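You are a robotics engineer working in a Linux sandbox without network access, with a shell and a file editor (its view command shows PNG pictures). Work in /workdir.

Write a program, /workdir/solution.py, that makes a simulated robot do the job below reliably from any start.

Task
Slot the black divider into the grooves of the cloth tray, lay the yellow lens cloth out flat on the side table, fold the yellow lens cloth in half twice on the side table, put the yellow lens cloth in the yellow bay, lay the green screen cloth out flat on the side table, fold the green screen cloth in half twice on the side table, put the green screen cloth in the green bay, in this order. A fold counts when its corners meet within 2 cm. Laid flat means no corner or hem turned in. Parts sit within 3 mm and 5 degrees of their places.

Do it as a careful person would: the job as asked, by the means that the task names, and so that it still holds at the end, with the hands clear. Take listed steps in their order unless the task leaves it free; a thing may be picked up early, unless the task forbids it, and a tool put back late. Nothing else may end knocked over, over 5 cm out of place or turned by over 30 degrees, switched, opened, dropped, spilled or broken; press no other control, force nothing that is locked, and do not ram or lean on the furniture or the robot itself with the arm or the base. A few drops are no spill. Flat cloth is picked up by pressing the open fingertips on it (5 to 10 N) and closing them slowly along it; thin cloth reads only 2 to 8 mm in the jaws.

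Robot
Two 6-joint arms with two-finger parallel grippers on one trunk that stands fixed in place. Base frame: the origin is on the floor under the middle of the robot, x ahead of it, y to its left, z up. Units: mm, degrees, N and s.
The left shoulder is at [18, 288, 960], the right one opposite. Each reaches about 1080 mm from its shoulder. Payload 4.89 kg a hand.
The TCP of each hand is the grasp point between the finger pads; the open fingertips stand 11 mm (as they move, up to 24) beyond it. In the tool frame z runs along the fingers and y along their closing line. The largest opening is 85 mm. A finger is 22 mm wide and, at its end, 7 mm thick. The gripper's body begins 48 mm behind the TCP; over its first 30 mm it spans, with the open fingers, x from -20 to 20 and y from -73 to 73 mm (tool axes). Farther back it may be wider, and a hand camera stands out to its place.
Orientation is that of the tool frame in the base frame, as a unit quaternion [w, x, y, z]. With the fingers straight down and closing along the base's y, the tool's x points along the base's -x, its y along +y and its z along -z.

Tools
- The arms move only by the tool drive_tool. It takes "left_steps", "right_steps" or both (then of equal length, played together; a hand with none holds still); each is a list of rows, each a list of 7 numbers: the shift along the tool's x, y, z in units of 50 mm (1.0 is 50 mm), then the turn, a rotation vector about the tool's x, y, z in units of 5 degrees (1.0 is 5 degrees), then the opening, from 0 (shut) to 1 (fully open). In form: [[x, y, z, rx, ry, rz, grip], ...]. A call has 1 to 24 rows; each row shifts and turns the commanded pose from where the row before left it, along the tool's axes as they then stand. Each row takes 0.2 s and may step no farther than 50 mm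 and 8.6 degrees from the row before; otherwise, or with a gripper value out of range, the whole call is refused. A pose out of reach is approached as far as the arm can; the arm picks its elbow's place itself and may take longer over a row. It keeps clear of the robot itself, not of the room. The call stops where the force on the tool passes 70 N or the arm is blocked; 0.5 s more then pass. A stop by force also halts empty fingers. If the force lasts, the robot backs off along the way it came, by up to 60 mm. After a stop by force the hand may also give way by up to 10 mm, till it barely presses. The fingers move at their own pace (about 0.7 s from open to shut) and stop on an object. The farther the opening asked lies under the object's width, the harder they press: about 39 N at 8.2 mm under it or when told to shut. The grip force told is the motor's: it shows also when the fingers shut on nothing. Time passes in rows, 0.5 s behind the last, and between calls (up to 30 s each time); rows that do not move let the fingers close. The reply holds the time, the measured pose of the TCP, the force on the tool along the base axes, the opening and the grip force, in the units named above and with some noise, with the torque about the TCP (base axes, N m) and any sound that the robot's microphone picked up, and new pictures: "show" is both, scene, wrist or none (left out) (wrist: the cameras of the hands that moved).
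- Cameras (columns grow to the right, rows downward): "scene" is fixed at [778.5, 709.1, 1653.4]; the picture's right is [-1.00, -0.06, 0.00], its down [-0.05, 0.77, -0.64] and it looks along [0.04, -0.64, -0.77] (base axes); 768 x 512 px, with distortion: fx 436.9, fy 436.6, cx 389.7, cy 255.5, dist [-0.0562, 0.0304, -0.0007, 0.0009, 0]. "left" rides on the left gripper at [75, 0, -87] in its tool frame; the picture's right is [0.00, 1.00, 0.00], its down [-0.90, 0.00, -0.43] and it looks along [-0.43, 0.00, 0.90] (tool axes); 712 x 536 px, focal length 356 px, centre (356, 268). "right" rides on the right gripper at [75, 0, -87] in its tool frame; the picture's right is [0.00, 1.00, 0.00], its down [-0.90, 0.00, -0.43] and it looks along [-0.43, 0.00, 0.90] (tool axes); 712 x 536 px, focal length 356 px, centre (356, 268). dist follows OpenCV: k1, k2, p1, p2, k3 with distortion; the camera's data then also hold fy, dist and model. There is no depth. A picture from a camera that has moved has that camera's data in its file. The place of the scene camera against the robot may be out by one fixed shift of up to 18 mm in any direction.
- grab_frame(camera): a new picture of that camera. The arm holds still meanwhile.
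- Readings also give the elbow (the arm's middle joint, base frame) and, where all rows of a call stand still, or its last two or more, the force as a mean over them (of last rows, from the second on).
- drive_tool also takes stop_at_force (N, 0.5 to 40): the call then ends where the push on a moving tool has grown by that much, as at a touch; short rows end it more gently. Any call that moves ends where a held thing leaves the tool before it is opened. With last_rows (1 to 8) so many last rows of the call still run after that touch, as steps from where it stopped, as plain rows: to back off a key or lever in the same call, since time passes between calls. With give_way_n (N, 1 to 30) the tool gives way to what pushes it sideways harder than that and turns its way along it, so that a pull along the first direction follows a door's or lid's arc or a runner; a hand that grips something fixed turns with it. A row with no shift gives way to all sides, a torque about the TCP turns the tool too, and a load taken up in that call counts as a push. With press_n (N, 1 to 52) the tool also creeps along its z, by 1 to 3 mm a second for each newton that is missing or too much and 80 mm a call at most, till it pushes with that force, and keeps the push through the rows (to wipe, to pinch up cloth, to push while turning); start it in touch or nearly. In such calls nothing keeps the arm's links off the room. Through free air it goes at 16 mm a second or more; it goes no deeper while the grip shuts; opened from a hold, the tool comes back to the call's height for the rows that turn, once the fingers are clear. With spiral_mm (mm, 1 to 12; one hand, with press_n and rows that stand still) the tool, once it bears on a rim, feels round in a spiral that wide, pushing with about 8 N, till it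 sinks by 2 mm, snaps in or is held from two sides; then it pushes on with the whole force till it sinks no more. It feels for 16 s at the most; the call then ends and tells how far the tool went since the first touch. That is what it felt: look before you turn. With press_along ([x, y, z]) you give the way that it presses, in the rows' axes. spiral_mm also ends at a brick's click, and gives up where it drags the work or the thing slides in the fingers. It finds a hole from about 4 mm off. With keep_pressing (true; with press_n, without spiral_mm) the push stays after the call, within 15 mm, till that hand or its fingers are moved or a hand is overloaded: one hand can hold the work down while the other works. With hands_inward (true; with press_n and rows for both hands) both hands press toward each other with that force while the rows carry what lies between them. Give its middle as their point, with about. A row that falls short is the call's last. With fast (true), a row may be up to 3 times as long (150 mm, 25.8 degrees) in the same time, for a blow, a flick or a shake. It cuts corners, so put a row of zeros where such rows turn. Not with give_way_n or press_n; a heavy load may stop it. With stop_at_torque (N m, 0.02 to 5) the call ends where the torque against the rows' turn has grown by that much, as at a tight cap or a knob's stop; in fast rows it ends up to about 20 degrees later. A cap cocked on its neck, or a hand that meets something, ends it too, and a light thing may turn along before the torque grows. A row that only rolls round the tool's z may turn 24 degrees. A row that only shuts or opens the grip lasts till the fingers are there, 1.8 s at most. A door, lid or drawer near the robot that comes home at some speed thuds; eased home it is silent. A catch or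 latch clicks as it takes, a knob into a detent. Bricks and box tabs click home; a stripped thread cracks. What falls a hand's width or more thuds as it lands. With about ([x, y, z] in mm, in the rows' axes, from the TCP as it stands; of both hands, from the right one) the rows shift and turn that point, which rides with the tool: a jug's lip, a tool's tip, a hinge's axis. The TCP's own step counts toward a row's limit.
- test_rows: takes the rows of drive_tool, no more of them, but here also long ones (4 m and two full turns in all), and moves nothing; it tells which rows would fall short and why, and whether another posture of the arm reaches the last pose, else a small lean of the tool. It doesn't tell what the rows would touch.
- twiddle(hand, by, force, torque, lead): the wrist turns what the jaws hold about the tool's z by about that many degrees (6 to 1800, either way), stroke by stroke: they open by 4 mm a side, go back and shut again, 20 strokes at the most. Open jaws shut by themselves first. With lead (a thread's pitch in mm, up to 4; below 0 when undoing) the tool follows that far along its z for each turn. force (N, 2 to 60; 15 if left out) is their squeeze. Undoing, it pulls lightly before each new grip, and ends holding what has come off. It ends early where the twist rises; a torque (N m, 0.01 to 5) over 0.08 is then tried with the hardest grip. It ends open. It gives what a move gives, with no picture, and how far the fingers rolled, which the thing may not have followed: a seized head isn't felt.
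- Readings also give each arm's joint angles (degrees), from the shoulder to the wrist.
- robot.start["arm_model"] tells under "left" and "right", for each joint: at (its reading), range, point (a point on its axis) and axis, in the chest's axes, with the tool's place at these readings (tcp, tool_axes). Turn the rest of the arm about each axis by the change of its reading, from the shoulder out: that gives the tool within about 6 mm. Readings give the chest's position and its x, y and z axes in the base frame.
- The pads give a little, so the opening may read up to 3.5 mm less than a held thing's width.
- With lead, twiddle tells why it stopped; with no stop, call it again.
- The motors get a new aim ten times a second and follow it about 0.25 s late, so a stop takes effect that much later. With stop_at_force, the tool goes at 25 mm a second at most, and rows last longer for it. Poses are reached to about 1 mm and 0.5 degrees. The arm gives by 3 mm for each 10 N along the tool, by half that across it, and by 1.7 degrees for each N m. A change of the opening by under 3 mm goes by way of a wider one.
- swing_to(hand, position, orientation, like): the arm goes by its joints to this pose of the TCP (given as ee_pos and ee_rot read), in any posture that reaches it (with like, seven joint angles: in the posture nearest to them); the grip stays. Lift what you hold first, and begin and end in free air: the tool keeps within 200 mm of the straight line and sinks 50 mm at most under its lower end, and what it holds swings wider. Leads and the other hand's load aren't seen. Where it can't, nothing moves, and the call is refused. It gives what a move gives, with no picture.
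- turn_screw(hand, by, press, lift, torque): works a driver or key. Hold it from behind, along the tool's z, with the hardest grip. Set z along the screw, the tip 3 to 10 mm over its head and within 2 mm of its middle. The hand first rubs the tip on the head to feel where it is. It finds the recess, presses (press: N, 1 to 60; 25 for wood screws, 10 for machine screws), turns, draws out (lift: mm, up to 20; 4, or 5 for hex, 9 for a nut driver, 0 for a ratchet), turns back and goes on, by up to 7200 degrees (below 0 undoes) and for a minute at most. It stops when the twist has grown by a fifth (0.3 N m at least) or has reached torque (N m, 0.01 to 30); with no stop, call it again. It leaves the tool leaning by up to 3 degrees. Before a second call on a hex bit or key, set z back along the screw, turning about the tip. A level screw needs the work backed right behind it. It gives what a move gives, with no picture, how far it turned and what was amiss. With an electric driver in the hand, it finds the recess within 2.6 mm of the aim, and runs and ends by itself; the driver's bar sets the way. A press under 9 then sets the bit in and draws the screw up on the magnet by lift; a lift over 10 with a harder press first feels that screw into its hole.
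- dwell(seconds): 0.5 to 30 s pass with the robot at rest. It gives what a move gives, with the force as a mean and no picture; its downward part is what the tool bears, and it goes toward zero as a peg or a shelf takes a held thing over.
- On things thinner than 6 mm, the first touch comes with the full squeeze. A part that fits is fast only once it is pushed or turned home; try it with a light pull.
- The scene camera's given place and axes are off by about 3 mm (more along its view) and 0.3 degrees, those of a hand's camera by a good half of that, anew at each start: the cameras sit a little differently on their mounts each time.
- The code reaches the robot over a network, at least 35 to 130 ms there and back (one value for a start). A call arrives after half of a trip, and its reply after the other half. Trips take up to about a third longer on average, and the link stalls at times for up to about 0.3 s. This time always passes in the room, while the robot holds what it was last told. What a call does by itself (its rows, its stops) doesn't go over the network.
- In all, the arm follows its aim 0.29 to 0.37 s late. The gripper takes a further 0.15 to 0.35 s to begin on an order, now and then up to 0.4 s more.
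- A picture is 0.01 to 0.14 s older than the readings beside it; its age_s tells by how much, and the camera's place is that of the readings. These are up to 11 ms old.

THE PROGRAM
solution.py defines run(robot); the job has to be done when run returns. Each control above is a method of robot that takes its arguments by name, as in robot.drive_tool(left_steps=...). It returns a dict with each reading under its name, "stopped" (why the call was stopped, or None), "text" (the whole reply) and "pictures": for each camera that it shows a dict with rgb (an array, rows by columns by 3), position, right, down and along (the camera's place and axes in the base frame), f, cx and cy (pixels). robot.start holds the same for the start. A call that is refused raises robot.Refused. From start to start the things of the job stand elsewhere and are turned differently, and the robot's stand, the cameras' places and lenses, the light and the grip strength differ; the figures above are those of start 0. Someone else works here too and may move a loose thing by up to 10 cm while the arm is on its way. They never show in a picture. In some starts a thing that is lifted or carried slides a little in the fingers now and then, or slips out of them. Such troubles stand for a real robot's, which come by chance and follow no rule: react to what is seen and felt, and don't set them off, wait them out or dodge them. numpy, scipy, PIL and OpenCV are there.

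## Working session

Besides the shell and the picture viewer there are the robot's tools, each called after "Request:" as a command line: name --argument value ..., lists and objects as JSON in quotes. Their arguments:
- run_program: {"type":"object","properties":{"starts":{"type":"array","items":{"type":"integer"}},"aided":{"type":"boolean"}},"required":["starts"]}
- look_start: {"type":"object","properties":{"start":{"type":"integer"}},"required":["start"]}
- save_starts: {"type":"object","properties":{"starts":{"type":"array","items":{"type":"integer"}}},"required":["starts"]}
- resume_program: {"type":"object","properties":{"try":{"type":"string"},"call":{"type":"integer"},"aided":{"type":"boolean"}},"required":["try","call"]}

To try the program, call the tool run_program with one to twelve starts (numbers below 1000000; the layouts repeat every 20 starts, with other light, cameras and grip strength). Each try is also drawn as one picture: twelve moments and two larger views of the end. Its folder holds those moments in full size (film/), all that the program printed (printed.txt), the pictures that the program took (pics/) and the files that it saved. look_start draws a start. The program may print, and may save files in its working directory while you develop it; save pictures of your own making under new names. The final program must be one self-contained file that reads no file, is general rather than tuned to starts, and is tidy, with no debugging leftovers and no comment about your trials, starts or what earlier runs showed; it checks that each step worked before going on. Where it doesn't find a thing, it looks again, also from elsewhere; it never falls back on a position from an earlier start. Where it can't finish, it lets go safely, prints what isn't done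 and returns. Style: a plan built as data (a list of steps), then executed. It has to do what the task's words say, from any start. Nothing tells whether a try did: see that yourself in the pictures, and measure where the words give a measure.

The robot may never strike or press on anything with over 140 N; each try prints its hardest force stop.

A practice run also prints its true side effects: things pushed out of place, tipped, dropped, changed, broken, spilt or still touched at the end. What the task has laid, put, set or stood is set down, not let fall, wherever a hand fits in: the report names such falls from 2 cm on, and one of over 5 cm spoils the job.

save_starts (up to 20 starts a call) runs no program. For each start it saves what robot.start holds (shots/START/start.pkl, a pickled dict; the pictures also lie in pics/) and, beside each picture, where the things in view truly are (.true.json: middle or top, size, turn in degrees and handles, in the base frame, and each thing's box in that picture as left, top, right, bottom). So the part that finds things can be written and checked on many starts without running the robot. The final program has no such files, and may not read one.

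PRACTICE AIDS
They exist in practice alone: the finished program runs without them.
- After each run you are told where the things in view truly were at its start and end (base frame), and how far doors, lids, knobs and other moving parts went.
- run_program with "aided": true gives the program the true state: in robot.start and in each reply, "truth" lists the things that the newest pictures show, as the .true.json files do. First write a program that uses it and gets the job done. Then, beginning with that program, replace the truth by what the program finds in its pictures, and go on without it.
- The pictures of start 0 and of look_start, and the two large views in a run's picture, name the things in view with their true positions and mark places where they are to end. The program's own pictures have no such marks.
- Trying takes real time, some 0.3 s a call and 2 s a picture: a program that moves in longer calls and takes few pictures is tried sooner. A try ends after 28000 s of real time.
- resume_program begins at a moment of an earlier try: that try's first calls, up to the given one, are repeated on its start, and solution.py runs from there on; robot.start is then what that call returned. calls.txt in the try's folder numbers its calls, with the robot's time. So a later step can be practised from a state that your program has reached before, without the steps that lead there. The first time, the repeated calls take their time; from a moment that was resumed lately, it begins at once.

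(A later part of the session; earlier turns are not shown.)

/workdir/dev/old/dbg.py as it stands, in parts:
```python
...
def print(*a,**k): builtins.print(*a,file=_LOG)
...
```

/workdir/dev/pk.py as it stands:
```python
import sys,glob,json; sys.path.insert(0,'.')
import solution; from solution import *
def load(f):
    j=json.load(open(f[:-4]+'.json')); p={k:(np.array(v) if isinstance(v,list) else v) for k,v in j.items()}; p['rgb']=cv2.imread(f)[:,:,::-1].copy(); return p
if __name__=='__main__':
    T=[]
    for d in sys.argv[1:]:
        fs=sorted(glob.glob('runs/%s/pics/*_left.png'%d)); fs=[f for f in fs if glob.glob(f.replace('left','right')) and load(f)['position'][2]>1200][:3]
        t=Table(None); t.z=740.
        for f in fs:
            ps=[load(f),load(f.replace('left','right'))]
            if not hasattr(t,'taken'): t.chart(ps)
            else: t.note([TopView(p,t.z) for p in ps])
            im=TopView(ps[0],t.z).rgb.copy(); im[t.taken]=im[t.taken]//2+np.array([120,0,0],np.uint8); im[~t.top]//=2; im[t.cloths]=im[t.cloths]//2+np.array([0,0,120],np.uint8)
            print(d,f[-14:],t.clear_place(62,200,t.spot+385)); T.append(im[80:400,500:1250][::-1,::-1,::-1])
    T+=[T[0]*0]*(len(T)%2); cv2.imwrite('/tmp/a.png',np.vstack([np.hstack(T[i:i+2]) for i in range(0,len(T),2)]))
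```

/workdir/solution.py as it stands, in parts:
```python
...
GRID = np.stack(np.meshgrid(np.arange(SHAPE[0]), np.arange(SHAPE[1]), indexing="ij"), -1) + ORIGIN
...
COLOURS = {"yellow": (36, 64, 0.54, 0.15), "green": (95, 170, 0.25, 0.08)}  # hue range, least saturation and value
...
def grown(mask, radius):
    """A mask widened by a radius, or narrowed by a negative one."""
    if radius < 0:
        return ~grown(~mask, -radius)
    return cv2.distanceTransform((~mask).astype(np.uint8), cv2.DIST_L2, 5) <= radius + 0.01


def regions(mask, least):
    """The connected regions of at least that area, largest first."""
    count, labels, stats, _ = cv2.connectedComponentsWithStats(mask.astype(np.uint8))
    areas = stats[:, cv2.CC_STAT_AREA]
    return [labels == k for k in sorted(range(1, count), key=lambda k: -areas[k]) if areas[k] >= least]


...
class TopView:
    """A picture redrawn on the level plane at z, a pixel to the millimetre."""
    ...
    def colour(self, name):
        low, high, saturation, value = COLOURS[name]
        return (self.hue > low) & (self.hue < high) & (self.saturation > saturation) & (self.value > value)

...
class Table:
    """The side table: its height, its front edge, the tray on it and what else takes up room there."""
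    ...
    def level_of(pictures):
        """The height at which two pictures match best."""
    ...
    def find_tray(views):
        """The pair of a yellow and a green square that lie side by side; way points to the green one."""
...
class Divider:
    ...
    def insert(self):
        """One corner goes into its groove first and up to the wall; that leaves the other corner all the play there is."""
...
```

Request:
run_program --starts '[904,905,906,907,908,909,910,911,912,913,914,915]'

```text
start 904: the program ran to its end; ended at 656 s after 246 calls; force stops 0; side effects: lens cloth on the floor; picture: runs/035_start904/film.png
truly, at the start (base frame, mm): black divider middle [689.0, -163.0, 767.0], turned -108.0 degrees; yellow lens cloth middle [875.0, 17.0, 759.0]; side table top [860.0, -35.0, 740.0], turned 0.0 degrees; yellow bay top [734.0, -455.0, 744.0], turned -90.0 degrees; green screen cloth middle [827.0, -300.0, 757.0]; green bay top [905.0, -455.0, 744.0], turned -90.0 degrees; divider stand middle [689.0, -161.0, 747.0], turned -108.0 degrees; cloth tray middle [820.0, -455.0, 760.0], turned -90.0 degrees; microfibre cloth middle [861.0, 271.0, 743.0]
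truly, at the end (base frame, mm): black divider middle [819.0, -458.0, 767.0], turned -90.0 degrees; yellow lens cloth middle [640.0, -108.0, 8.0]; side table top [860.0, -35.0, 740.0], turned 0.0 degrees; yellow bay top [734.0, -457.0, 744.0], turned -90.0 degrees; green screen cloth middle [838.0, -298.0, 756.0]; green bay top [905.0, -457.0, 744.0], turned -90.0 degrees; cloth tray middle [819.0, -457.0, 760.0], turned -90.0 degrees; microfibre cloth middle [861.0, 271.0, 743.0]; divider stand middle [687.0, -159.0, 747.0], turned -109.0 degrees
Done after 15 s: find the table and the tray.
Done after 85 s: slot the divider into the tray.
Done after 104 s: slide the divider's stand out of the way.
Done after 205 s: lay the yellow cloth out flat.
Done after 250 s: fold the yellow cloth in half.
fold 2 gap 4.0 259
Done after 277 s: fold the yellow cloth in half again.
Setback: the yellow cloth is not in view.
Setback: the yellow cloth is not in view.
Setback: the yellow cloth is not in view.
Setback: the yellow cloth is not in view.
Setback: the yellow cloth is not in view.
Setback: the yellow cloth is not in view.
Setback: the yellow cloth is not in view.
Setback: the yellow cloth is not in view.
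Giving up: the yellow cloth is lost.
Done after 652 s: slide the divider's stand back.
Done after 656 s: take the hands clear.
Not done: lay the yellow cloth out flat; fold the yellow cloth in half; fold the yellow cloth in half again; put the yellow cloth in the yellow bay; lay the green cloth out flat; fold the green cloth in half; fold the green cloth in half again; put the green cloth in the green bay

start 905: the program ran to its end; ended at 616 s after 237 calls; force stops 0; side effects: none; picture: runs/035_start905/film.png
truly, at the start (base frame, mm): black divider middle [731.0, -179.0, 767.0], turned -122.0 degrees; yellow lens cloth middle [875.0, 17.0, 759.0]; side table top [860.0, -35.0, 740.0], turned 0.0 degrees; yellow bay top [734.0, -455.0, 744.0], turned -90.0 degrees; green screen cloth middle [827.0, -300.0, 757.0]; green bay top [905.0, -455.0, 744.0], turned -90.0 degrees; cloth tray middle [820.0, -455.0, 760.0], turned -90.0 degrees; divider stand middle [732.0, -178.0, 747.0], turned -122.0 degrees
truly, at the end (base frame, mm): black divider middle [820.0, -458.0, 767.0], turned -90.0 degrees; yellow lens cloth middle [730.0, -466.0, 754.0]; side table top [860.0, -35.0, 740.0], turned 0.0 degrees; yellow bay top [735.0, -457.0, 744.0], turned -90.0 degrees; green screen cloth middle [912.0, -465.0, 749.0]; green bay top [906.0, -457.0, 744.0], turned -90.0 degrees; cloth tray middle [820.0, -457.0, 760.0], turned -90.0 degrees; microfibre cloth middle [861.0, 271.0, 743.0]; divider stand middle [736.0, -178.0, 747.0], turned -122.0 degrees
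Done after 14 s: find the table and the tray.
Done after 81 s: slot the divider into the tray.
Done after 102 s: slide the divider's stand out of the way.
Done after 164 s: lay the yellow cloth out flat.
Done after 237 s: lay the yellow cloth out flat.
Done after 281 s: fold the yellow cloth in half.
fold 2 gap 4.6 290
Done after 304 s: fold the yellow cloth in half again.
Done after 362 s: put the yellow cloth in the yellow bay.
Done after 462 s: lay the green cloth out flat.
Done after 505 s: fold the green cloth in half.
fold 2 gap 6.5 513
Done after 527 s: fold the green cloth in half again.
Done after 592 s: put the green cloth in the green bay.
Done after 612 s: slide the divider's stand back.
Done after 616 s: take the hands clear.
All steps are done and checked.

start 906: the program ran to its end; ended at 1129 s after 450 calls; force stops 0; side effects: none; picture: runs/035_start906/film.png
truly, at the start (base frame, mm): black divider middle [679.0, -207.0, 767.0], turned -89.0 degrees; yellow lens cloth middle [875.0, 17.0, 759.0]; side table top [860.0, -35.0, 740.0], turned 0.0 degrees; yellow bay top [734.0, -455.0, 744.0], turned -90.0 degrees; green screen cloth middle [827.0, -300.0, 757.0]; green bay top [905.0, -455.0, 744.0], turned -90.0 degrees; cloth tray middle [820.0, -455.0, 760.0], turned -90.0 degrees; divider stand middle [679.0, -205.0, 747.0], turned -89.0 degrees; microfibre cloth middle [861.0, 271.0, 743.0]
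truly, at the end (base frame, mm): black divider middle [820.0, -459.0, 767.0], turned -90.0 degrees; yellow lens cloth middle [729.0, -477.0, 753.0]; side table top [860.0, -35.0, 740.0], turned 0.0 degrees; yellow bay top [734.0, -458.0, 744.0], turned -90.0 degrees; green screen cloth middle [919.0, -463.0, 749.0]; green bay top [905.0, -458.0, 744.0], turned -90.0 degrees; cloth tray middle [820.0, -458.0, 760.0], turned -90.0 degrees; divider stand middle [679.0, -208.0, 747.0], turned -90.0 degrees; microfibre cloth middle [861.0, 271.0, 743.0]
Done after 14 s: find the table and the tray.
Done after 78 s: slot the divider into the tray.
Done after 96 s: slide the divider's stand out of the way.
Setback: the pinch missed the cloth.
Done after 220 s: lay the yellow cloth out flat.
Done after 263 s: fold the yellow cloth in half.
fold 2 gap 6.3 270
Done after 284 s: fold the yellow cloth in half again.
Setback: not all layers are in the jaws.
Done after 467 s: lay the yellow cloth out flat.
Done after 508 s: fold the yellow cloth in half.
fold 2 gap 8.0 516
Done after 529 s: fold the yellow cloth in half again.
Done after 790 s: lay the yellow cloth out flat.
Done after 831 s: fold the yellow cloth in half.
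fold 2 gap 7.3 839
Done after 853 s: fold the yellow cloth in half again.
Done after 904 s: put the yellow cloth in the yellow bay.
Done after 985 s: lay the green cloth out flat.
Done after 1027 s: fold the green cloth in half.
fold 2 gap 7.2 1034
Done after 1048 s: fold the green cloth in half again.
Done after 1107 s: put the green cloth in the green bay.
Done after 1126 s: slide the divider's stand back.
Done after 1129 s: take the hands clear.
All steps are done and checked.

start 907: the program crashed; ended at 1272 s after 496 calls; force stops 0; side effects: lens cloth is still touched; picture: runs/035_start907/film.png
truly, at the start (base frame, mm): black divider middle [673.0, -267.0, 767.0], turned -85.0 degrees; yellow lens cloth middle [875.0, 17.0, 759.0]; side table top [860.0, -35.0, 740.0], turned 0.0 degrees; yellow bay top [734.0, -455.0, 744.0], turned -90.0 degrees; green screen cloth middle [827.0, -300.0, 757.0]; green bay top [905.0, -455.0, 744.0], turned -90.0 degrees; divider stand middle [673.0, -266.0, 747.0], turned -85.0 degrees; cloth tray middle [820.0, -455.0, 760.0], turned -90.0 degrees
truly, at the end (base frame, mm): black divider middle [819.0, -459.0, 767.0], turned -90.0 degrees; yellow lens cloth middle [814.0, -83.0, 747.0]; side table top [860.0, -35.0, 740.0], turned 0.0 degrees; yellow bay top [734.0, -458.0, 744.0], turned -90.0 degrees; green screen cloth middle [841.0, -299.0, 756.0]; green bay top [905.0, -458.0, 744.0], turned -90.0 degrees; new carbon filter middle [982.0, -135.0, 745.0], turned 19.0 degrees; microfibre cloth middle [861.0, 271.0, 743.0]; cloth tray middle [820.0, -458.0, 760.0], turned -90.0 degrees; divider stand middle [646.0, 321.0, 747.0], turned -90.0 degrees
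Done after 14 s: find the table and the tray.
Done after 82 s: slot the divider into the tray.
Done after 102 s: slide the divider's stand out of the way.
Done after 330 s: lay the yellow cloth out flat.
Done after 374 s: fold the yellow cloth in half.
fold 2 gap 10.7 382
Setback: the pinch missed the cloth.
Setback: the grip was lost.
Done after 1064 s: lay the yellow cloth out flat.
Done after 1107 s: fold the yellow cloth in half.
fold 2 gap 8.0 1116
Traceback (most recent call last):
  File "solution.py", line 1520, in run
    left = carry_out(job, table, TIME_LIMIT)
  File "solution.py", line 1504, in carry_out
    guarded(steps[index].act)
    ~~~~~~~^^^^^^^^^^^^^^^^^^
  File "solution.py", line 1493, in guarded
    return call()
  File "solution.py", line 1279, in lay_out
    self.open_up(view, folds == 2)
    ~~~~~~~~~~~~^^^^^^^^^^^^^^^^^^
  File "solution.py", line 1211, in open_up
    table.let_go({holder: np.zeros(2)})
    ~~~~~~~~~~~~^^^^^^^^^^^^^^^^^^^^^^^
  File "solution.py", line 517, in let_go
    arms.fingers({h: min(arms.gap(h) + wider, FULL_GAP) for h in sweeps})
    ~~~~~~~~~~~~^^^^^^^^^^^^^^^^^^^^^^^^^^^^^^^^^^^^^^^^^^^^^^^^^^^^^^^^^
  File "solution.py", line 238, in fingers
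    return self.drive({h: [[0.0] * 6 + [float(g) / FULL_GAP] for g in np.atleast_1d(gap)] for h, gap in gaps.items()}, **options)[0]
           ~~~~~~~~~~^^^^^^^^^^^^^^^^^^^^^^^^^^^^^^^^^^^^^^^^^^^^^^^^^^^^^^^^^^^^^^^^^^^^^^^^^^^^^^^^^^^^^^^^^^^^^^^^^^^^^^^^^^^^
  File "solution.py", line 1529, in _d
    if _t.time() - _T0 > CUT: raise RuntimeError("cut off by the test's wall-clock limit")
                              ^^^^^^^^^^^^^^^^^^^^^^^^^^^^^^^^^^^^^^^^^^^^^^^^^^^^^^^^^^^^
RuntimeError: cut off by the test's wall-clock limit

start 908: the program crashed; ended at 1376 s after 536 calls; force stops 0; side effects: lens cloth is still touched; picture: runs/035_start908/film.png
truly, at the start (base frame, mm): black divider middle [708.0, -196.0, 767.0], turned -113.0 degrees; yellow lens cloth middle [875.0, 17.0, 759.0]; side table top [860.0, -35.0, 740.0], turned 0.0 degrees; yellow bay top [734.0, -455.0, 744.0], turned -90.0 degrees; green screen cloth middle [827.0, -300.0, 757.0]; green bay top [905.0, -455.0, 744.0], turned -90.0 degrees; divider stand middle [708.0, -195.0, 747.0], turned -113.0 degrees; cloth tray middle [820.0, -455.0, 760.0], turned -90.0 degrees; microfibre cloth middle [861.0, 271.0, 743.0]
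truly, at the end (base frame, mm): black divider middle [820.0, -458.0, 767.0], turned -90.0 degrees; yellow lens cloth middle [814.0, -80.0, 747.0]; side table top [860.0, -35.0, 740.0], turned 0.0 degrees; yellow bay top [735.0, -458.0, 744.0], turned -90.0 degrees; green screen cloth middle [855.0, -302.0, 755.0]; green bay top [906.0, -458.0, 744.0], turned -90.0 degrees; new carbon filter middle [981.0, -136.0, 745.0], turned 20.0 degrees; microfibre cloth middle [861.0, 271.0, 743.0]; cloth tray middle [820.0, -458.0, 760.0], turned -90.0 degrees; divider stand middle [649.0, 322.0, 747.0], turned -90.0 degrees
Done after 14 s: find the table and the tray.
Done after 80 s: slot the divider into the tray.
Done after 100 s: slide the divider's stand out of the way.
Setback: the grip was lost.
Done after 250 s: lay the yellow cloth out flat.
Done after 293 s: fold the yellow cloth in half.
fold 2 gap 4.9 302
Done after 316 s: fold the yellow cloth in half again.
Setback: the grip was lost.
Done after 635 s: lay the yellow cloth out flat.
Done after 677 s: fold the yellow cloth in half.
fold 2 gap 3.2 685
Setback: the pinch missed the cloth.
Setback: the cloth hangs bunched.
Setback: the cloth hangs bunched.
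Done after 1250 s: lay the yellow cloth out flat.
Done after 1293 s: fold the yellow cloth in half.
fold 2 gap 11.3 1301
Setback: the pinch missed the cloth.
Traceback (most recent call last):
  File "solution.py", line 1520, in run
    left = carry_out(job, table, TIME_LIMIT)
  File "solution.py", line 1504, in carry_out
    guarded(steps[index].act)
    ~~~~~~~^^^^^^^^^^^^^^^^^^
  File "solution.py", line 1493, in guarded
    return call()
  File "solution.py", line 1279, in lay_out
    self.open_up(view, folds == 2)
    ~~~~~~~~~~~~^^^^^^^^^^^^^^^^^^
  File "solution.py", line 1211, in open_up
    table.let_go({holder: np.zeros(2)})
    ~~~~~~~~~~~~^^^^^^^^^^^^^^^^^^^^^^^
  File "solution.py", line 517, in let_go
    arms.fingers({h: min(arms.gap(h) + wider, FULL_GAP) for h in sweeps})
    ~~~~~~~~~~~~^^^^^^^^^^^^^^^^^^^^^^^^^^^^^^^^^^^^^^^^^^^^^^^^^^^^^^^^^
  File "solution.py", line 238, in fingers
    return self.drive({h: [[0.0] * 6 + [float(g) / FULL_GAP] for g in np.atleast_1d(gap)] for h, gap in gaps.items()}, **options)[0]
           ~~~~~~~~~~^^^^^^^^^^^^^^^^^^^^^^^^^^^^^^^^^^^^^^^^^^^^^^^^^^^^^^^^^^^^^^^^^^^^^^^^^^^^^^^^^^^^^^^^^^^^^^^^^^^^^^^^^^^^
  File "solution.py", line 1529, in _d
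    if _t.time() - _T0 > CUT: raise RuntimeError("cut off by the test's wall-clock limit")
                              ^^^^^^^^^^^^^^^^^^^^^^^^^^^^^^^^^^^^^^^^^^^^^^^^^^^^^^^^^^^^
RuntimeError: cut off by the test's wall-clock limit

start 909: the program ran to its end; ended at 36 s after 15 calls; force stops 0; side effects: none; picture: runs/035_start909/film.png
truly, at the start (base frame, mm): black divider middle [724.0, -210.0, 767.0], turned -92.0 degrees; yellow lens cloth middle [875.0, 17.0, 759.0]; side table top [860.0, -35.0, 740.0], turned 0.0 degrees; yellow bay top [734.0, -455.0, 744.0], turned -90.0 degrees; green screen cloth middle [827.0, -300.0, 757.0]; green bay top [905.0, -455.0, 744.0], turned -90.0 degrees; divider stand middle [724.0, -209.0, 747.0], turned -92.0 degrees; microfibre cloth middle [861.0, 271.0, 743.0]; cloth tray middle [820.0, -455.0, 760.0], turned -90.0 degrees
truly, at the end (base frame, mm): black divider middle [724.0, -210.0, 767.0], turned -92.0 degrees; yellow lens cloth middle [875.0, 17.0, 759.0]; side table top [860.0, -35.0, 740.0], turned 0.0 degrees; yellow bay top [734.0, -455.0, 744.0], turned -90.0 degrees; green screen cloth middle [827.0, -300.0, 757.0]; green bay top [905.0, -455.0, 744.0], turned -90.0 degrees
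Setback: the table with the tray is not in view.
Setback: the table with the tray is not in view.
Setback: the table with the tray is not in view.
Not done: find the table and the tray; slot the divider into the tray; slide the divider's stand out of the way; lay the yellow cloth out flat; fold the yellow cloth in half; fold the yellow cloth in half again; put the yellow cloth in the yellow bay; lay the green cloth out flat; fold the green cloth in half; fold the green cloth in half again; put the green cloth in the green bay

start 910: the program ran to its end; ended at 1176 s after 461 calls; force stops 0; side effects: none; picture: runs/035_start910/film.png
truly, at the start (base frame, mm): black divider middle [709.0, -214.0, 767.0], turned -89.0 degrees; yellow lens cloth middle [875.0, 17.0, 759.0]; side table top [860.0, -35.0, 740.0], turned 0.0 degrees; yellow bay top [734.0, -455.0, 744.0], turned -90.0 degrees; green screen cloth middle [827.0, -300.0, 757.0]; green bay top [905.0, -455.0, 744.0], turned -90.0 degrees; divider stand middle [709.0, -213.0, 747.0], turned -89.0 degrees; cloth tray middle [820.0, -455.0, 760.0], turned -90.0 degrees
truly, at the end (base frame, mm): black divider middle [819.0, -458.0, 767.0], turned -90.0 degrees; yellow lens cloth middle [747.0, -461.0, 750.0]; side table top [860.0, -35.0, 740.0], turned 0.0 degrees; yellow bay top [734.0, -457.0, 744.0], turned -90.0 degrees; green screen cloth middle [912.0, -462.0, 749.0]; green bay top [905.0, -457.0, 744.0], turned -90.0 degrees; cloth tray middle [820.0, -457.0, 760.0], turned -90.0 degrees; divider stand middle [711.0, -212.0, 747.0], turned -89.0 degrees; microfibre cloth middle [861.0, 271.0, 743.0]
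Done after 14 s: find the table and the tray.
Done after 79 s: slot the divider into the tray.
Done after 98 s: slide the divider's stand out of the way.
Done after 172 s: lay the yellow cloth out flat.
Done after 214 s: fold the yellow cloth in half.
fold 2 gap 5.4 222
Done after 235 s: fold the yellow cloth in half again.
Setback: not all layers are in the jaws.
Done after 462 s: lay the yellow cloth out flat.
Done after 699 s: lay the yellow cloth out flat.
Done after 741 s: fold the yellow cloth in half.
fold 2 gap 4.6 749
Done after 772 s: fold the yellow cloth in half again.
Done after 836 s: put the yellow cloth in the yellow bay.
Done after 1046 s: lay the green cloth out flat.
Done after 1073 s: fold the green cloth in half.
fold 2 gap 7.3 1081
Done after 1095 s: fold the green cloth in half again.
Done after 1153 s: put the green cloth in the green bay.
Done after 1173 s: slide the divider's stand back.
Done after 1176 s: take the hands clear.
All steps are done and checked.

start 911: the program ran to its end; ended at 914 s after 352 calls; force stops 0; side effects: none; picture: runs/035_start911/film.png
truly, at the start (base frame, mm): black divider middle [666.0, -176.0, 767.0], turned -88.0 degrees; yellow lens cloth middle [875.0, 17.0, 759.0]; side table top [860.0, -35.0, 740.0], turned 0.0 degrees; yellow bay top [734.0, -455.0, 744.0], turned -90.0 degrees; green screen cloth middle [827.0, -300.0, 757.0]; green bay top [905.0, -455.0, 744.0], turned -90.0 degrees; cloth tray middle [820.0, -455.0, 760.0], turned -90.0 degrees; divider stand middle [666.0, -174.0, 747.0], turned -88.0 degrees
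truly, at the end (base frame, mm): black divider middle [820.0, -459.0, 767.0], turned -90.0 degrees; yellow lens cloth middle [742.0, -466.0, 748.0]; side table top [860.0, -35.0, 740.0], turned 0.0 degrees; yellow bay top [734.0, -458.0, 744.0], turned -90.0 degrees; green screen cloth middle [897.0, -471.0, 751.0]; green bay top [905.0, -458.0, 744.0], turned -90.0 degrees; cloth tray middle [820.0, -458.0, 760.0], turned -90.0 degrees; divider stand middle [663.0, -174.0, 747.0], turned -87.0 degrees; microfibre cloth middle [861.0, 271.0, 743.0]
Done after 14 s: find the table and the tray.
Done after 80 s: slot the divider into the tray.
Done after 99 s: slide the divider's stand out of the way.
Done after 180 s: lay the yellow cloth out flat.
Done after 345 s: lay the yellow cloth out flat.
Done after 388 s: fold the yellow cloth in half.
fold 2 gap 8.0 396
Done after 410 s: fold the yellow cloth in half again.
Done after 461 s: put the yellow cloth in the yellow bay.
Setback: the pinch missed the cloth.
Done after 606 s: lay the green cloth out flat.
Done after 775 s: lay the green cloth out flat.
Done after 818 s: fold the green cloth in half.
fold 2 gap 6.3 826
Done after 840 s: fold the green cloth in half again.
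Done after 891 s: put the green cloth in the green bay.
Done after 911 s: slide the divider's stand back.
Done after 914 s: take the hands clear.
All steps are done and checked.

start 912: the program ran to its end; ended at 733 s after 281 calls; force stops 0; side effects: none; picture: runs/035_start912/film.png
truly, at the start (base frame, mm): black divider middle [698.0, -210.0, 767.0], turned -109.0 degrees; yellow lens cloth middle [875.0, 17.0, 759.0]; side table top [860.0, -35.0, 740.0], turned 0.0 degrees; yellow bay top [734.0, -455.0, 744.0], turned -90.0 degrees; green screen cloth middle [827.0, -300.0, 757.0]; green bay top [905.0, -455.0, 744.0], turned -90.0 degrees; divider stand middle [699.0, -209.0, 747.0], turned -109.0 degrees; cloth tray middle [820.0, -455.0, 760.0], turned -90.0 degrees
truly, at the end (base frame, mm): black divider middle [820.0, -459.0, 767.0], turned -90.0 degrees; yellow lens cloth middle [733.0, -463.0, 750.0]; side table top [860.0, -35.0, 740.0], turned 0.0 degrees; yellow bay top [735.0, -458.0, 744.0], turned -90.0 degrees; green screen cloth middle [915.0, -462.0, 750.0]; green bay top [906.0, -458.0, 744.0], turned -90.0 degrees; cloth tray middle [820.0, -458.0, 760.0], turned -90.0 degrees; divider stand middle [703.0, -209.0, 747.0], turned -108.0 degrees; microfibre cloth middle [861.0, 271.0, 743.0]
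Done after 14 s: find the table and the tray.
Done after 83 s: slot the divider into the tray.
Done after 103 s: slide the divider's stand out of the way.
Setback: the pinch missed the cloth.
Done after 199 s: lay the yellow cloth out flat.
Done after 243 s: fold the yellow cloth in half.
fold 2 gap 4.6 252
Done after 266 s: fold the yellow cloth in half again.
Done after 319 s: put the yellow cloth in the yellow bay.
Done after 504 s: lay the green cloth out flat.
Done after 579 s: lay the green cloth out flat.
Done after 622 s: fold the green cloth in half.
fold 2 gap 4.6 631
Done after 645 s: fold the green cloth in half again.
Done after 707 s: put the green cloth in the green bay.
Done after 728 s: slide the divider's stand back.
Done after 733 s: take the hands clear.
All steps are done and checked.

start 913: the program ran to its end; ended at 1176 s after 461 calls; force stops 0; side effects: none; picture: runs/035_start913/film.png
truly, at the start (base frame, mm): black divider middle [673.0, -210.0, 767.0], turned -77.0 degrees; yellow lens cloth middle [875.0, 17.0, 759.0]; side table top [860.0, -35.0, 740.0], turned 0.0 degrees; yellow bay top [734.0, -455.0, 744.0], turned -90.0 degrees; green screen cloth middle [827.0, -300.0, 757.0]; green bay top [905.0, -455.0, 744.0], turned -90.0 degrees; cloth tray middle [820.0, -455.0, 760.0], turned -90.0 degrees; divider stand middle [672.0, -209.0, 747.0], turned -77.0 degrees; microfibre cloth middle [861.0, 271.0, 743.0]
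truly, at the end (base frame, mm): black divider middle [819.0, -459.0, 767.0], turned -90.0 degrees; yellow lens cloth middle [741.0, -465.0, 750.0]; side table top [860.0, -35.0, 740.0], turned 0.0 degrees; yellow bay top [734.0, -458.0, 744.0], turned -90.0 degrees; green screen cloth middle [917.0, -463.0, 749.0]; green bay top [905.0, -458.0, 744.0], turned -90.0 degrees; divider stand middle [672.0, -209.0, 747.0], turned -77.0 degrees; cloth tray middle [820.0, -458.0, 760.0], turned -90.0 degrees; microfibre cloth middle [861.0, 271.0, 743.0]
Done after 14 s: find the table and the tray.
Done after 78 s: slot the divider into the tray.
Done after 97 s: slide the divider's stand out of the way.
Setback: the pinch missed the cloth.
Done after 244 s: lay the yellow cloth out flat.
Done after 286 s: fold the yellow cloth in half.
fold 2 gap 8.8 294
Done after 308 s: fold the yellow cloth in half again.
Done after 582 s: lay the yellow cloth out flat.
Done after 625 s: fold the yellow cloth in half.
fold 2 gap 6.4 632
Done after 646 s: fold the yellow cloth in half again.
Done after 696 s: put the yellow cloth in the yellow bay.
Done after 1030 s: lay the green cloth out flat.
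Done after 1073 s: fold the green cloth in half.
fold 2 gap 6.8 1080
Done after 1094 s: fold the green cloth in half again.
Done after 1153 s: put the green cloth in the green bay.
Done after 1172 s: slide the divider's stand back.
Done after 1176 s: take the hands clear.
All steps are done and checked.

start 914: the program ran to its end; ended at 984 s after 389 calls; force stops 0; side effects: none; picture: runs/035_start914/film.png
truly, at the start (base frame, mm): black divider middle [721.0, -204.0, 767.0], turned -102.0 degrees; yellow lens cloth middle [875.0, 17.0, 759.0]; side table top [860.0, -35.0, 740.0], turned 0.0 degrees; yellow bay top [734.0, -455.0, 744.0], turned -90.0 degrees; green screen cloth middle [827.0, -300.0, 757.0]; green bay top [905.0, -455.0, 744.0], turned -90.0 degrees; divider stand middle [722.0, -203.0, 747.0], turned -102.0 degrees; cloth tray middle [820.0, -455.0, 760.0], turned -90.0 degrees
truly, at the end (base frame, mm): black divider middle [819.0, -458.0, 767.0], turned -90.0 degrees; yellow lens cloth middle [743.0, -461.0, 749.0]; side table top [860.0, -35.0, 740.0], turned 0.0 degrees; yellow bay top [734.0, -457.0, 744.0], turned -90.0 degrees; green screen cloth middle [899.0, -468.0, 749.0]; green bay top [905.0, -457.0, 744.0], turned -90.0 degrees; cloth tray middle [819.0, -457.0, 760.0], turned -90.0 degrees; divider stand middle [719.0, -205.0, 747.0], turned -103.0 degrees; microfibre cloth middle [861.0, 271.0, 743.0]
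Done after 14 s: find the table and the tray.
Done after 80 s: slot the divider into the tray.
Done after 99 s: slide the divider's stand out of the way.
Done after 151 s: lay the yellow cloth out flat.
Done after 226 s: lay the yellow cloth out flat.
Done after 268 s: fold the yellow cloth in half.
fold 2 gap 6.7 276
Done after 290 s: fold the yellow cloth in half again.
Done after 342 s: put the yellow cloth in the yellow bay.
Done after 410 s: lay the green cloth out flat.
Done after 453 s: fold the green cloth in half.
fold 2 gap 6.3 461
Done after 475 s: fold the green cloth in half again.
Setback: the grip was lost.
Done after 787 s: lay the green cloth out flat.
Setback: a corner is barely held.
Done after 826 s: lay the green cloth out flat.
Done after 868 s: fold the green cloth in half.
fold 2 gap 3.7 876
Done after 899 s: fold the green cloth in half again.
Done after 960 s: put the green cloth in the green bay.
Done after 980 s: slide the divider's stand back.
Done after 984 s: take the hands clear.
All steps are done and checked.

start 915: the program crashed; ended at 1416 s after 533 calls; force stops 0; side effects: none; picture: runs/035_start915/film.png
truly, at the start (base frame, mm): black divider middle [736.0, -168.0, 767.0], turned -88.0 degrees; yellow lens cloth middle [875.0, 17.0, 759.0]; side table top [860.0, -35.0, 740.0], turned 0.0 degrees; yellow bay top [734.0, -455.0, 744.0], turned -90.0 degrees; green screen cloth middle [827.0, -300.0, 757.0]; green bay top [905.0, -455.0, 744.0], turned -90.0 degrees; divider stand middle [736.0, -167.0, 747.0], turned -88.0 degrees; cloth tray middle [820.0, -455.0, 760.0], turned -90.0 degrees
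truly, at the end (base frame, mm): black divider middle [820.0, -459.0, 767.0], turned -90.0 degrees; yellow lens cloth middle [779.0, -16.0, 742.0]; side table top [860.0, -35.0, 740.0], turned 0.0 degrees; yellow bay top [735.0, -458.0, 744.0], turned -90.0 degrees; green screen cloth middle [853.0, -295.0, 755.0]; green bay top [906.0, -458.0, 744.0], turned -90.0 degrees; new carbon filter middle [985.0, -135.0, 745.0], turned 21.0 degrees; microfibre cloth middle [858.0, 271.0, 743.0]; divider stand middle [644.0, 322.0, 747.0], turned -90.0 degrees; cloth tray middle [820.0, -458.0, 760.0], turned -90.0 degrees
Done after 14 s: find the table and the tray.
Done after 82 s: slot the divider into the tray.
Done after 102 s: slide the divider's stand out of the way.
Done after 222 s: lay the yellow cloth out flat.
Done after 267 s: fold the yellow cloth in half.
fold 2 gap 3.5 275
Done after 289 s: fold the yellow cloth in half again.
Setback: not all layers are in the jaws.
Setback: the grip was lost.
Done after 496 s: lay the yellow cloth out flat.
Done after 863 s: lay the yellow cloth out flat.
Done after 907 s: fold the yellow cloth in half.
fold 2 gap 3.8 916
Done after 954 s: fold the yellow cloth in half again.
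Setback: the cloth hangs bunched.
Done after 1264 s: lay the yellow cloth out flat.
Setback: the grip was lost.
Traceback (most recent call last):
  File "solution.py", line 1520, in run
    left = carry_out(job, table, TIME_LIMIT)
  File "solution.py", line 1504, in carry_out
    guarded(steps[index].act)
    ~~~~~~~^^^^^^^^^^^^^^^^^^
  File "solution.py", line 1493, in guarded
    return call()
  File "solution.py", line 1272, in lay_out
    self.grasp(grips)
    ~~~~~~~~~~^^^^^^^
  File "solution.py", line 1069, in grasp
    if not self.pinch(grips, *how):
           ~~~~~~~~~~^^^^^^^^^^^^^
  File "solution.py", line 1063, in pinch
    arms.move({**{h: poses[h][0] for h in grips}, **idle}, {h: poses[h][1] for h in grips}, gaps=dict.fromkeys(grips, opening))
    ~~~~~~~~~^^^^^^^^^^^^^^^^^^^^^^^^^^^^^^^^^^^^^^^^^^^^^^^^^^^^^^^^^^^^^^^^^^^^^^^^^^^^^^^^^^^^^^^^^^^^^^^^^^^^^^^^^^^^^^^^^^
  File "solution.py", line 217, in move
    reply, played = self.drive({h: r + [[0.0] * 6 + r[-1][6:]] * rest for h, r in rows.items()}, **options)
                    ~~~~~~~~~~^^^^^^^^^^^^^^^^^^^^^^^^^^^^^^^^^^^^^^^^^^^^^^^^^^^^^^^^^^^^^^^^^^^^^^^^^^^^^
  File "solution.py", line 1529, in _d
    if _t.time() - _T0 > CUT: raise RuntimeError("cut off by the test's wall-clock limit")
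                              ^^^^^^^^^^^^^^^^^^^^^^^^^^^^^^^^^^^^^^^^^^^^^^^^^^^^^^^^^^^^
RuntimeError: cut off by the test's wall-clock limit
```

```bash
cd /workdir && cp dev/old/solution_035_clean.py solution.py; sed -n 42,125p dev/table.py; ls runs/035_start909/pics; (timeout 40 python dev/b33.py 035 > /tmp/b.txt 2>&1 &) ; (timeout 40 python dev/q33.py 035 > /tmp/q.txt 2>&1 &); cat dev/b33.py | head -30; grep -n "class TopView" -A60 dev/vis.py | head -90
```

```text
    @staticmethod
    def level_of(pictures):
        """The height at which two pictures match best."""
        def match(z):
            grid = GRID[::4, ::4]
            (a, seen), (b, also) = (sample(picture, np.dstack([grid, np.full(grid.shape[:2], z)])) for picture in pictures)
            a, b = (cv2.Laplacian(cv2.GaussianBlur(np.log(rgb + 10.0), (0, 0), 1.5), -1)[grown(seen & also, -5)] for rgb in (a, b))
            return (a * b).sum() / np.sqrt((a * a).sum() * (b * b).sum() + 1e-9)
        rough = max(np.arange(600.0, 950.0, 8.0), key=match)
        return max(rough + np.arange(-7.0, 8.0), key=match)

    def chart(self, pictures):
        views = [TopView(picture, self.z) for picture in pictures]
        top = regions(grown(np.any([v.wood & (v.value > 0.8 * v.light) for v in views], 0), -3), 40000)
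        self.tray = self.find_tray(views)
        if not (top and self.tray):
            return False
        top = grown(top[0], 3)
        self.edge = float(np.median(GRID[top.argmax(0), 0, 0][top.any(0)])) - 0.5
        self.top = (GRID[..., 0] > self.edge) & Box.around(GRID[top]).holds(GRID)
        self.tray_hand = "right" if self.tray.middle[1] < 0 else "left"
        self.away = -SIDE[self.tray_hand]
        self.taken = np.zeros(SHAPE, bool)
        self.note(views)
        self.spot = self.find_spot()
        say("TABLE z %.1f edge %.1f spot %.0f" % (self.z, self.edge, self.spot), self.tray)  #D
        return True

    def feel_height(self):
        hand, place = OTHER[self.tray_hand], (self.edge + 30, self.clear_place(50, 50, self.spot))
        self.arms.move({hand: self.at(hand, place, 35, 0)}, gaps={hand: 0.0})
        if not self.arms.touch(hand, self.at(hand, place, -25, 0), press=3):
            raise Setback("the table was not felt where it was seen")
        self.z = self.arms.tip(hand)[2]
        self.arms.move({hand: self.at(hand, place, 120, 0)}, {hand: self.aside(hand)})

    def note(self, views):
        """Keep track of where the two cloths lie, and where other things do."""
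        things = agreed(views, [~v.wood & ~grown(v.colour("yellow") | v.colour("green"), 8) for v in views])
        self.taken &= ~np.any([v.wood for v in views], 0)
        self.taken |= grown(grown(things & self.top & ~self.tray.holds(GRID, 10), -3), 3)
        self.cloths = agreed(views, [v.colour("yellow") | v.colour("green") for v in views])

    def in_the_way(self):
        return self.taken | self.tray.holds(GRID)

    def clear_place(self, depth, length, near):
        """The nearest y at which a stretch along the front edge is free."""
        strip = (GRID[:, 0, 0] > self.edge + 6) & (GRID[:, 0, 0] < self.edge + depth)
        busy = (self.in_the_way() | self.cloths | ~self.top)[strip].sum(0) > 3
        free = GRID[0, np.convolve(busy, np.ones(length), "same") == 0, 1]
        if not len(free):
            raise Setback("there is no room along the table's edge")
        return float(free[np.argmin(abs(free - near))])

    def find_spot(self):
        """The y of the work spot: as far from the tray as the nearest wide thing beyond it allows."""
        strip = (GRID[:, 0, 0] > self.edge + 20) & (GRID[:, 0, 0] < self.edge + 250)
        wide = grown(grown(self.taken, -40), 40) | ~self.top
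        beyond = self.away * (GRID[0, :, 1] - self.tray.middle[1])
        room = beyond[wide[strip].any(0) & (beyond > 450)].min(initial=700)
        return float(self.tray.middle[1] + self.away * (room - 172))

    @staticmethod
    def find_tray(views):
        """The pair of a yellow and a green square that lie side by side; way points to the green one."""
        found = []
        for view in views:
            squares = [[(Box.around(GRID[r]), r.sum()) for r in regions(view.colour(colour), 9000)] for colour in COLOURS]
            for (yellow, filled), (green, also) in itertools.product(*squares):
                line = green.middle - yellow.middle
                ragged = 2 - filled / (yellow.length * yellow.width) - also / (green.length * green.width)
                found.append((abs(norm(line) - TRAY[0] / 2) / 50 + 3 * ragged, (yellow.middle + green.middle) / 2, unit(line)))
        cost, middle, way = min(found, key=lambda pair: pair[0], default=(9, None, None))
        return Box(middle, way, *TRAY) if cost < 1.2 else None

    def tray_yaw(self):
        """The yaw at which the jaws close along the tray, with the camera on the side away from the work spot."""
        return jaw_yaw(self.tray.way, self.away * 90)

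    def close_look(self, hand, place, height, yaw, **options):
        """One hand's picture from above a place, the other hand out of the way."""
        poses = {hand: self.at(hand, place, height, yaw), OTHER[hand]: self.aside(OTHER[hand])}
000_left.json
000_left.png
000_right.json
000_right.png
000_scene.json
000_scene.png
001_left.json
001_left.png
001_right.json
001_right.png
002_left.json
002_left.png
002_right.json
002_right.png
003_left.json
003_left.png
003_right.json
003_right.png
005_left.json
005_left.png
005_right.json
005_right.png
007_left.json
007_left.png
007_right.json
007_right.png
009_left.json
009_left.png
009_right.json
009_right.png
010_left.json
010_left.png
010_right.json
010_right.png
012_left.json
012_left.png
012_right.json
012_right.png
014_left.json
014_left.png
014_right.json
014_right.png
016_left.json
016_left.png
016_right.json
016_right.png
017_left.json
017_left.png
017_right.json
017_right.png
019_left.json
019_left.png
019_right.json
019_right.png
import sys,glob,os,pickle; sys.path.insert(0,'/workdir/dev'); os.chdir('/workdir')
from pk import *
solution.dbay=solution.say=lambda *a,**k:None
batch=sys.argv[1]
num=lambda f:int(f.split('/')[-1].split('_')[0])
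H=[];T=[];K=[]
for d in sorted(glob.glob('runs/%s_*'%batch)):
    fs=sorted(glob.glob(d+'/pics/*_right.png'),key=num)
    pos=[np.array(json.load(open(f[:-4]+'.json'))['position']) for f in fs]
    t=Table(None); t.z=740.; t.edge=610.; t.tray=Box(np.array([820.,-458]),np.array([1.,0]),*TRAY)
    istray=lambda k:abs(pos[k][0]-819)<15 and abs(pos[k][1]+507)<15 and abs(pos[k][2]-1015)<10
    hangs=[num(f) for f in glob.glob(d+'/pics/*_left.png') if (lambda p:abs(p[1]-220)<60 and abs(p[2]-1082)<6 and p[0]>640)(json.load(open(f[:-4]+'.json'))['position'])]
    for n in sorted(hangs):
        before=max(k for k in range(len(fs)) if istray(k) and num(fs[k])<n); k=min((k for k in range(len(fs)) if num(fs[k])>n),default=None)
        if k is None or n-num(fs[before])>40: continue
        col=next((col for col in COLOURS for v in [Cloth(t,col).see([load(fs[before-1])],7)] if v and v.middle[0]<740 and abs(v.middle[1]+125)<70),None)
        if not col: continue
        c=Cloth(t,col); c.bare=np.median(TopView(load(fs[before]),744).grain()[t.bay(col).holds(GRID,-20)]); last=0
        while k<len(fs) and istray(k):
            if num(fs[k])-last>2:
                p=load(fs[k]); t.over_tray=lambda:p; r=c.in_tray(p); b=Box.around(GRID[r]) if r is not None else None
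                print(d[-3:],col[0],num(fs[k]),b and (round(b.length),round(b.width),round(b.length+b.width),round(r.sum()/b.length/b.width,2)),c.is_stowed())
                sx=np.arange(-96,96,.55); m=t.bay(col).middle; P=np.stack(np.meshgrid(m[0]-sx,m[1]-sx,indexing='ij'),-1)
                im=sample(p,np.dstack([P,np.full(P.shape[:2],750.)]))[0].astype(np.float32); im=im+1.2*(im-cv2.GaussianBlur(im,(0,0),8)); im=(255*np.clip(im/255,0,1)**0.8).astype(np.uint8)[:,:,::-1].copy()
                cv2.putText(im,'%s/%d %s'%(d[-3:],num(fs[k]),c.is_stowed()),(2,14),0,.5,(0,0,255),2); cv2.line(im,(5,344),(41,344),(0,0,255),3); T.append(im); K.append((fs[k],col,c.bare))
            last=num(fs[k]); k+=1
    for k in range(len(fs)):
        if abs(pos[k][2]-901)<8:
            j=next((j for j in range(k,min(k+6,len(fs))) if abs(pos[j][2]-1010)<4),None)
            if j is None: continue
```

View /workdir/runs/035_start904/film.png

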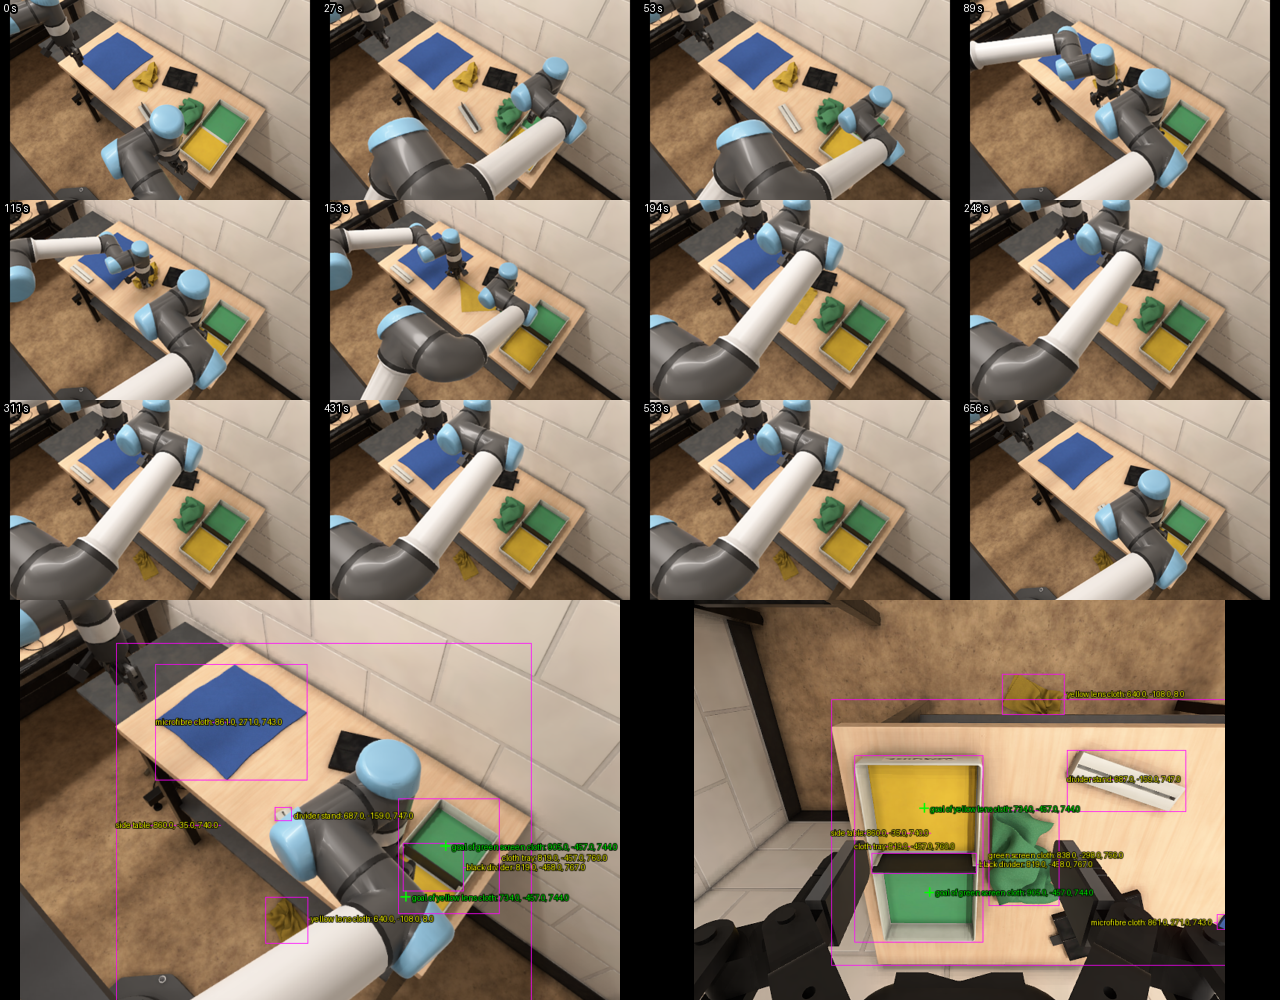

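```bash
cd /workdir && grep -n "^class TopView" -A42 solution.py; grep -n "def push_to_edge" -A26 solution.py; timeout 30 python - <<'E'
import sys; sys.path.insert(0,'dev')
from pk import *
for n in ('001','003','005'):
    ps=[load(f'runs/035_start909/pics/{n}_{h}.png') for h in ('left','right')]
    z=Table.level_of(ps); vs=[TopView(p,z) for p in ps]
    top=regions(grown(np.any([v.wood&(v.value>0.8*v.light) for v in vs],0),-3),40000)
    print(n,z,[t.sum() for t in top],Table.find_tray(vs),[[ (r.sum(),GRID[r].mean(0).round()) for r in regions(vs[1].colour(c),5000)] for c in COLOURS],[v.light for v in vs])
import glob
a=[cv2.imread('runs/035_start909/pics/001_right.png')]
cv2.imwrite('/tmp/n.png',a[0])
E
awk '$0~/ 2[7-9][0-9]\.| 30[0-9]\./' runs/035_start904/calls.txt | cut -c1-130 | head -24; cat /tmp/b.txt | head -40
```

```text
298:class TopView:
299-    """A picture redrawn on the level plane at z, a pixel to the millimetre."""
300-
301-    def __init__(self, picture, z):
302-        self.rgb, self.seen = sample(picture, np.dstack([GRID, np.full(SHAPE, z)]))
303-        smooth = cv2.GaussianBlur(self.rgb, (0, 0), 0.8).astype(np.float32) / 255
304-        self.hue, self.saturation, self.value = cv2.split(cv2.cvtColor(smooth, cv2.COLOR_RGB2HSV))
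305-        warm = (self.hue > 12) & (self.hue < 56) & (self.saturation > 0.16) & (self.saturation < 0.54)
306-        self.light = np.percentile(self.value[warm], 80) if warm.any() else 1.0
307-        lit = warm & (self.value > 0.9 * self.light)
308-        tint = np.median(self.saturation[lit]) if lit.any() else 0.3
309-        glare = (self.value > 0.97) & (self.saturation < 0.5)
310-        self.wood = self.seen & (glare | lit | warm & (self.saturation > 0.7 * tint) & (self.value > 0.45 * self.light))
311-
312-    def colour(self, name):
313-        low, high, saturation, value = COLOURS[name]
314-        return (self.hue > low) & (self.hue < high) & (self.saturation > saturation) & (self.value > value)
315-
316-    def cool(self):
317-        """Green or blue."""
318-        return (self.hue > 80) & (self.hue < 270) & (self.saturation > 0.25) & (self.value > 0.1 * self.light)
319-
320-    def grain(self):
321-        """The strength of fine detail that, unlike an edge, runs every way; a weave has much more of it than a smooth face."""
322-        shade = np.log(self.rgb.sum(2, dtype=np.float32) + 20)
323-        detail = np.sqrt(abs(cv2.cornerMinEigenVal(shade - cv2.GaussianBlur(shade, (0, 0), 1.5), 5)))
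324-        return cv2.medianBlur(np.clip(1e4 * detail, 0, 255).astype(np.uint8), 9)
325-
326-    def lines(self, width, faintest):
327-        """How much darker than both their sides lines up to that width are; zero elsewhere."""
328-        around = cv2.morphologyEx(self.value, cv2.MORPH_CLOSE, np.ones((width, width))) + 1e-3
329-        darkest = cv2.erode(self.value, np.ones((7, 7)))
330-        return ((self.value < (around + darkest) / 2) & (darkest < faintest * around) & ~grown(self.cool(), 2)) * (1 - self.value / around)
331-
332-    def black(self):
333-        """Narrow faces that are very dark, or dark and, unlike shadows on the wood, grey."""
334-        red, _, blue = cv2.split(cv2.GaussianBlur(self.rgb.astype(np.float32), (0, 0), 1.0) + 4)
335-        grey = blue / red > 1.08 * np.median((blue / red)[self.wood] if self.wood.any() else 0.7)
336-        dark = (self.value < np.where(grey, 0.5, 0.33) * self.light) & ~self.cool()
337-        wide = grown(grown(dark | ~self.seen, -38), 50)
338-        return grown(grown(dark & self.seen & ~wide, -1), 1)
339-
340-
1368:    def push_to_edge(self, view):
1369-        """Slide the packet a little over the table's front edge; gives its four corners' place, but for the droop, and its diagonal."""
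1370-        arms, table, hand = self.arms, self.table, "right"
1371-        for _ in range(4):
1372-            far, way = view.quad[[1, 2]].mean(0), unit(view.quad[1] + view.quad[2] - view.quad[0] - view.quad[3])
1373-            corners = view.quad[1] - (CLOTH / 2 - 2) * way
1374-            push = corners[0] - table.edge + OVERHANG
1375-            if push < 6:
1376-                return corners, unit(way + across(way))
1377-            arms.move(*({hand: self.at(hand, far + (24, 0), height, 0)} for height in (60, 2)), gaps={hand: 56.0})
1378-            arms.fingers({hand: [56.0] * 2}, press_n=3)
1379-            arms.move({hand: arms.shifted(hand, (far[0] + 10 - push - arms.tip(hand)[0], 0, 0))}, step=8, press_n=3)
1380-            arms.move({hand: arms.shifted(hand, (6, 0, 40))}, step=20)
1381-            view = self.peek(hand, (table.edge + 45, far[1]))
1382-        raise Setback("the packet does not slide to the table's edge")
1383-
1384-    def take_packet(self, corners, inward):
1385-        """The lower finger rises along the table's side and gathers the drooping layers; the packet is lifted by its four corners."""
1386-        arms, table, hand, yaw = self.arms, self.table, "right", jaw_yaw(inward, 135)
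1387-        lower = corners + inward * (table.edge - 12.5 - corners[0]) / inward[0] + (0, 8)
1388-        place = lower + 33 * inward
1389-
1390-        def scoop(back, height):
1391-            return {hand: self.at(hand, place - back * inward, height, yaw, lean=SCOOP * inward)}
1392-        arms.move(scoop(90, 90), scoop(70, -7), gaps={hand: FULL_GAP})
1393-        arms.move(scoop(0, -7), step=16)
1394-        arms.move(scoop(0, 24), step=6)
001 746.0 [np.int64(540809)] None [[], []] [np.float32(0.9490196), np.float32(0.5137255)]
003 758.0 [np.int64(534673)] None [[], []] [np.float32(0.9843137), np.float32(0.9764706)]
005 746.0 [np.int64(541046)] None [[], []] [np.float32(0.99215686), np.float32(0.96862745)]
105 271.9 s drive_tool
106 273.6 s drive_tool
107 275.3 s drive_tool
108 277.0 s drive_tool
109 280.6 s drive_tool
110 284.4 s drive_tool
111 285.5 s drive_tool
112 289.6 s drive_tool
113 291.1 s drive_tool
114 293.4 s drive_tool
115 296.8 s drive_tool
116 300.4 s drive_tool
117 302.1 s drive_tool
118 304.5 s drive_tool
```

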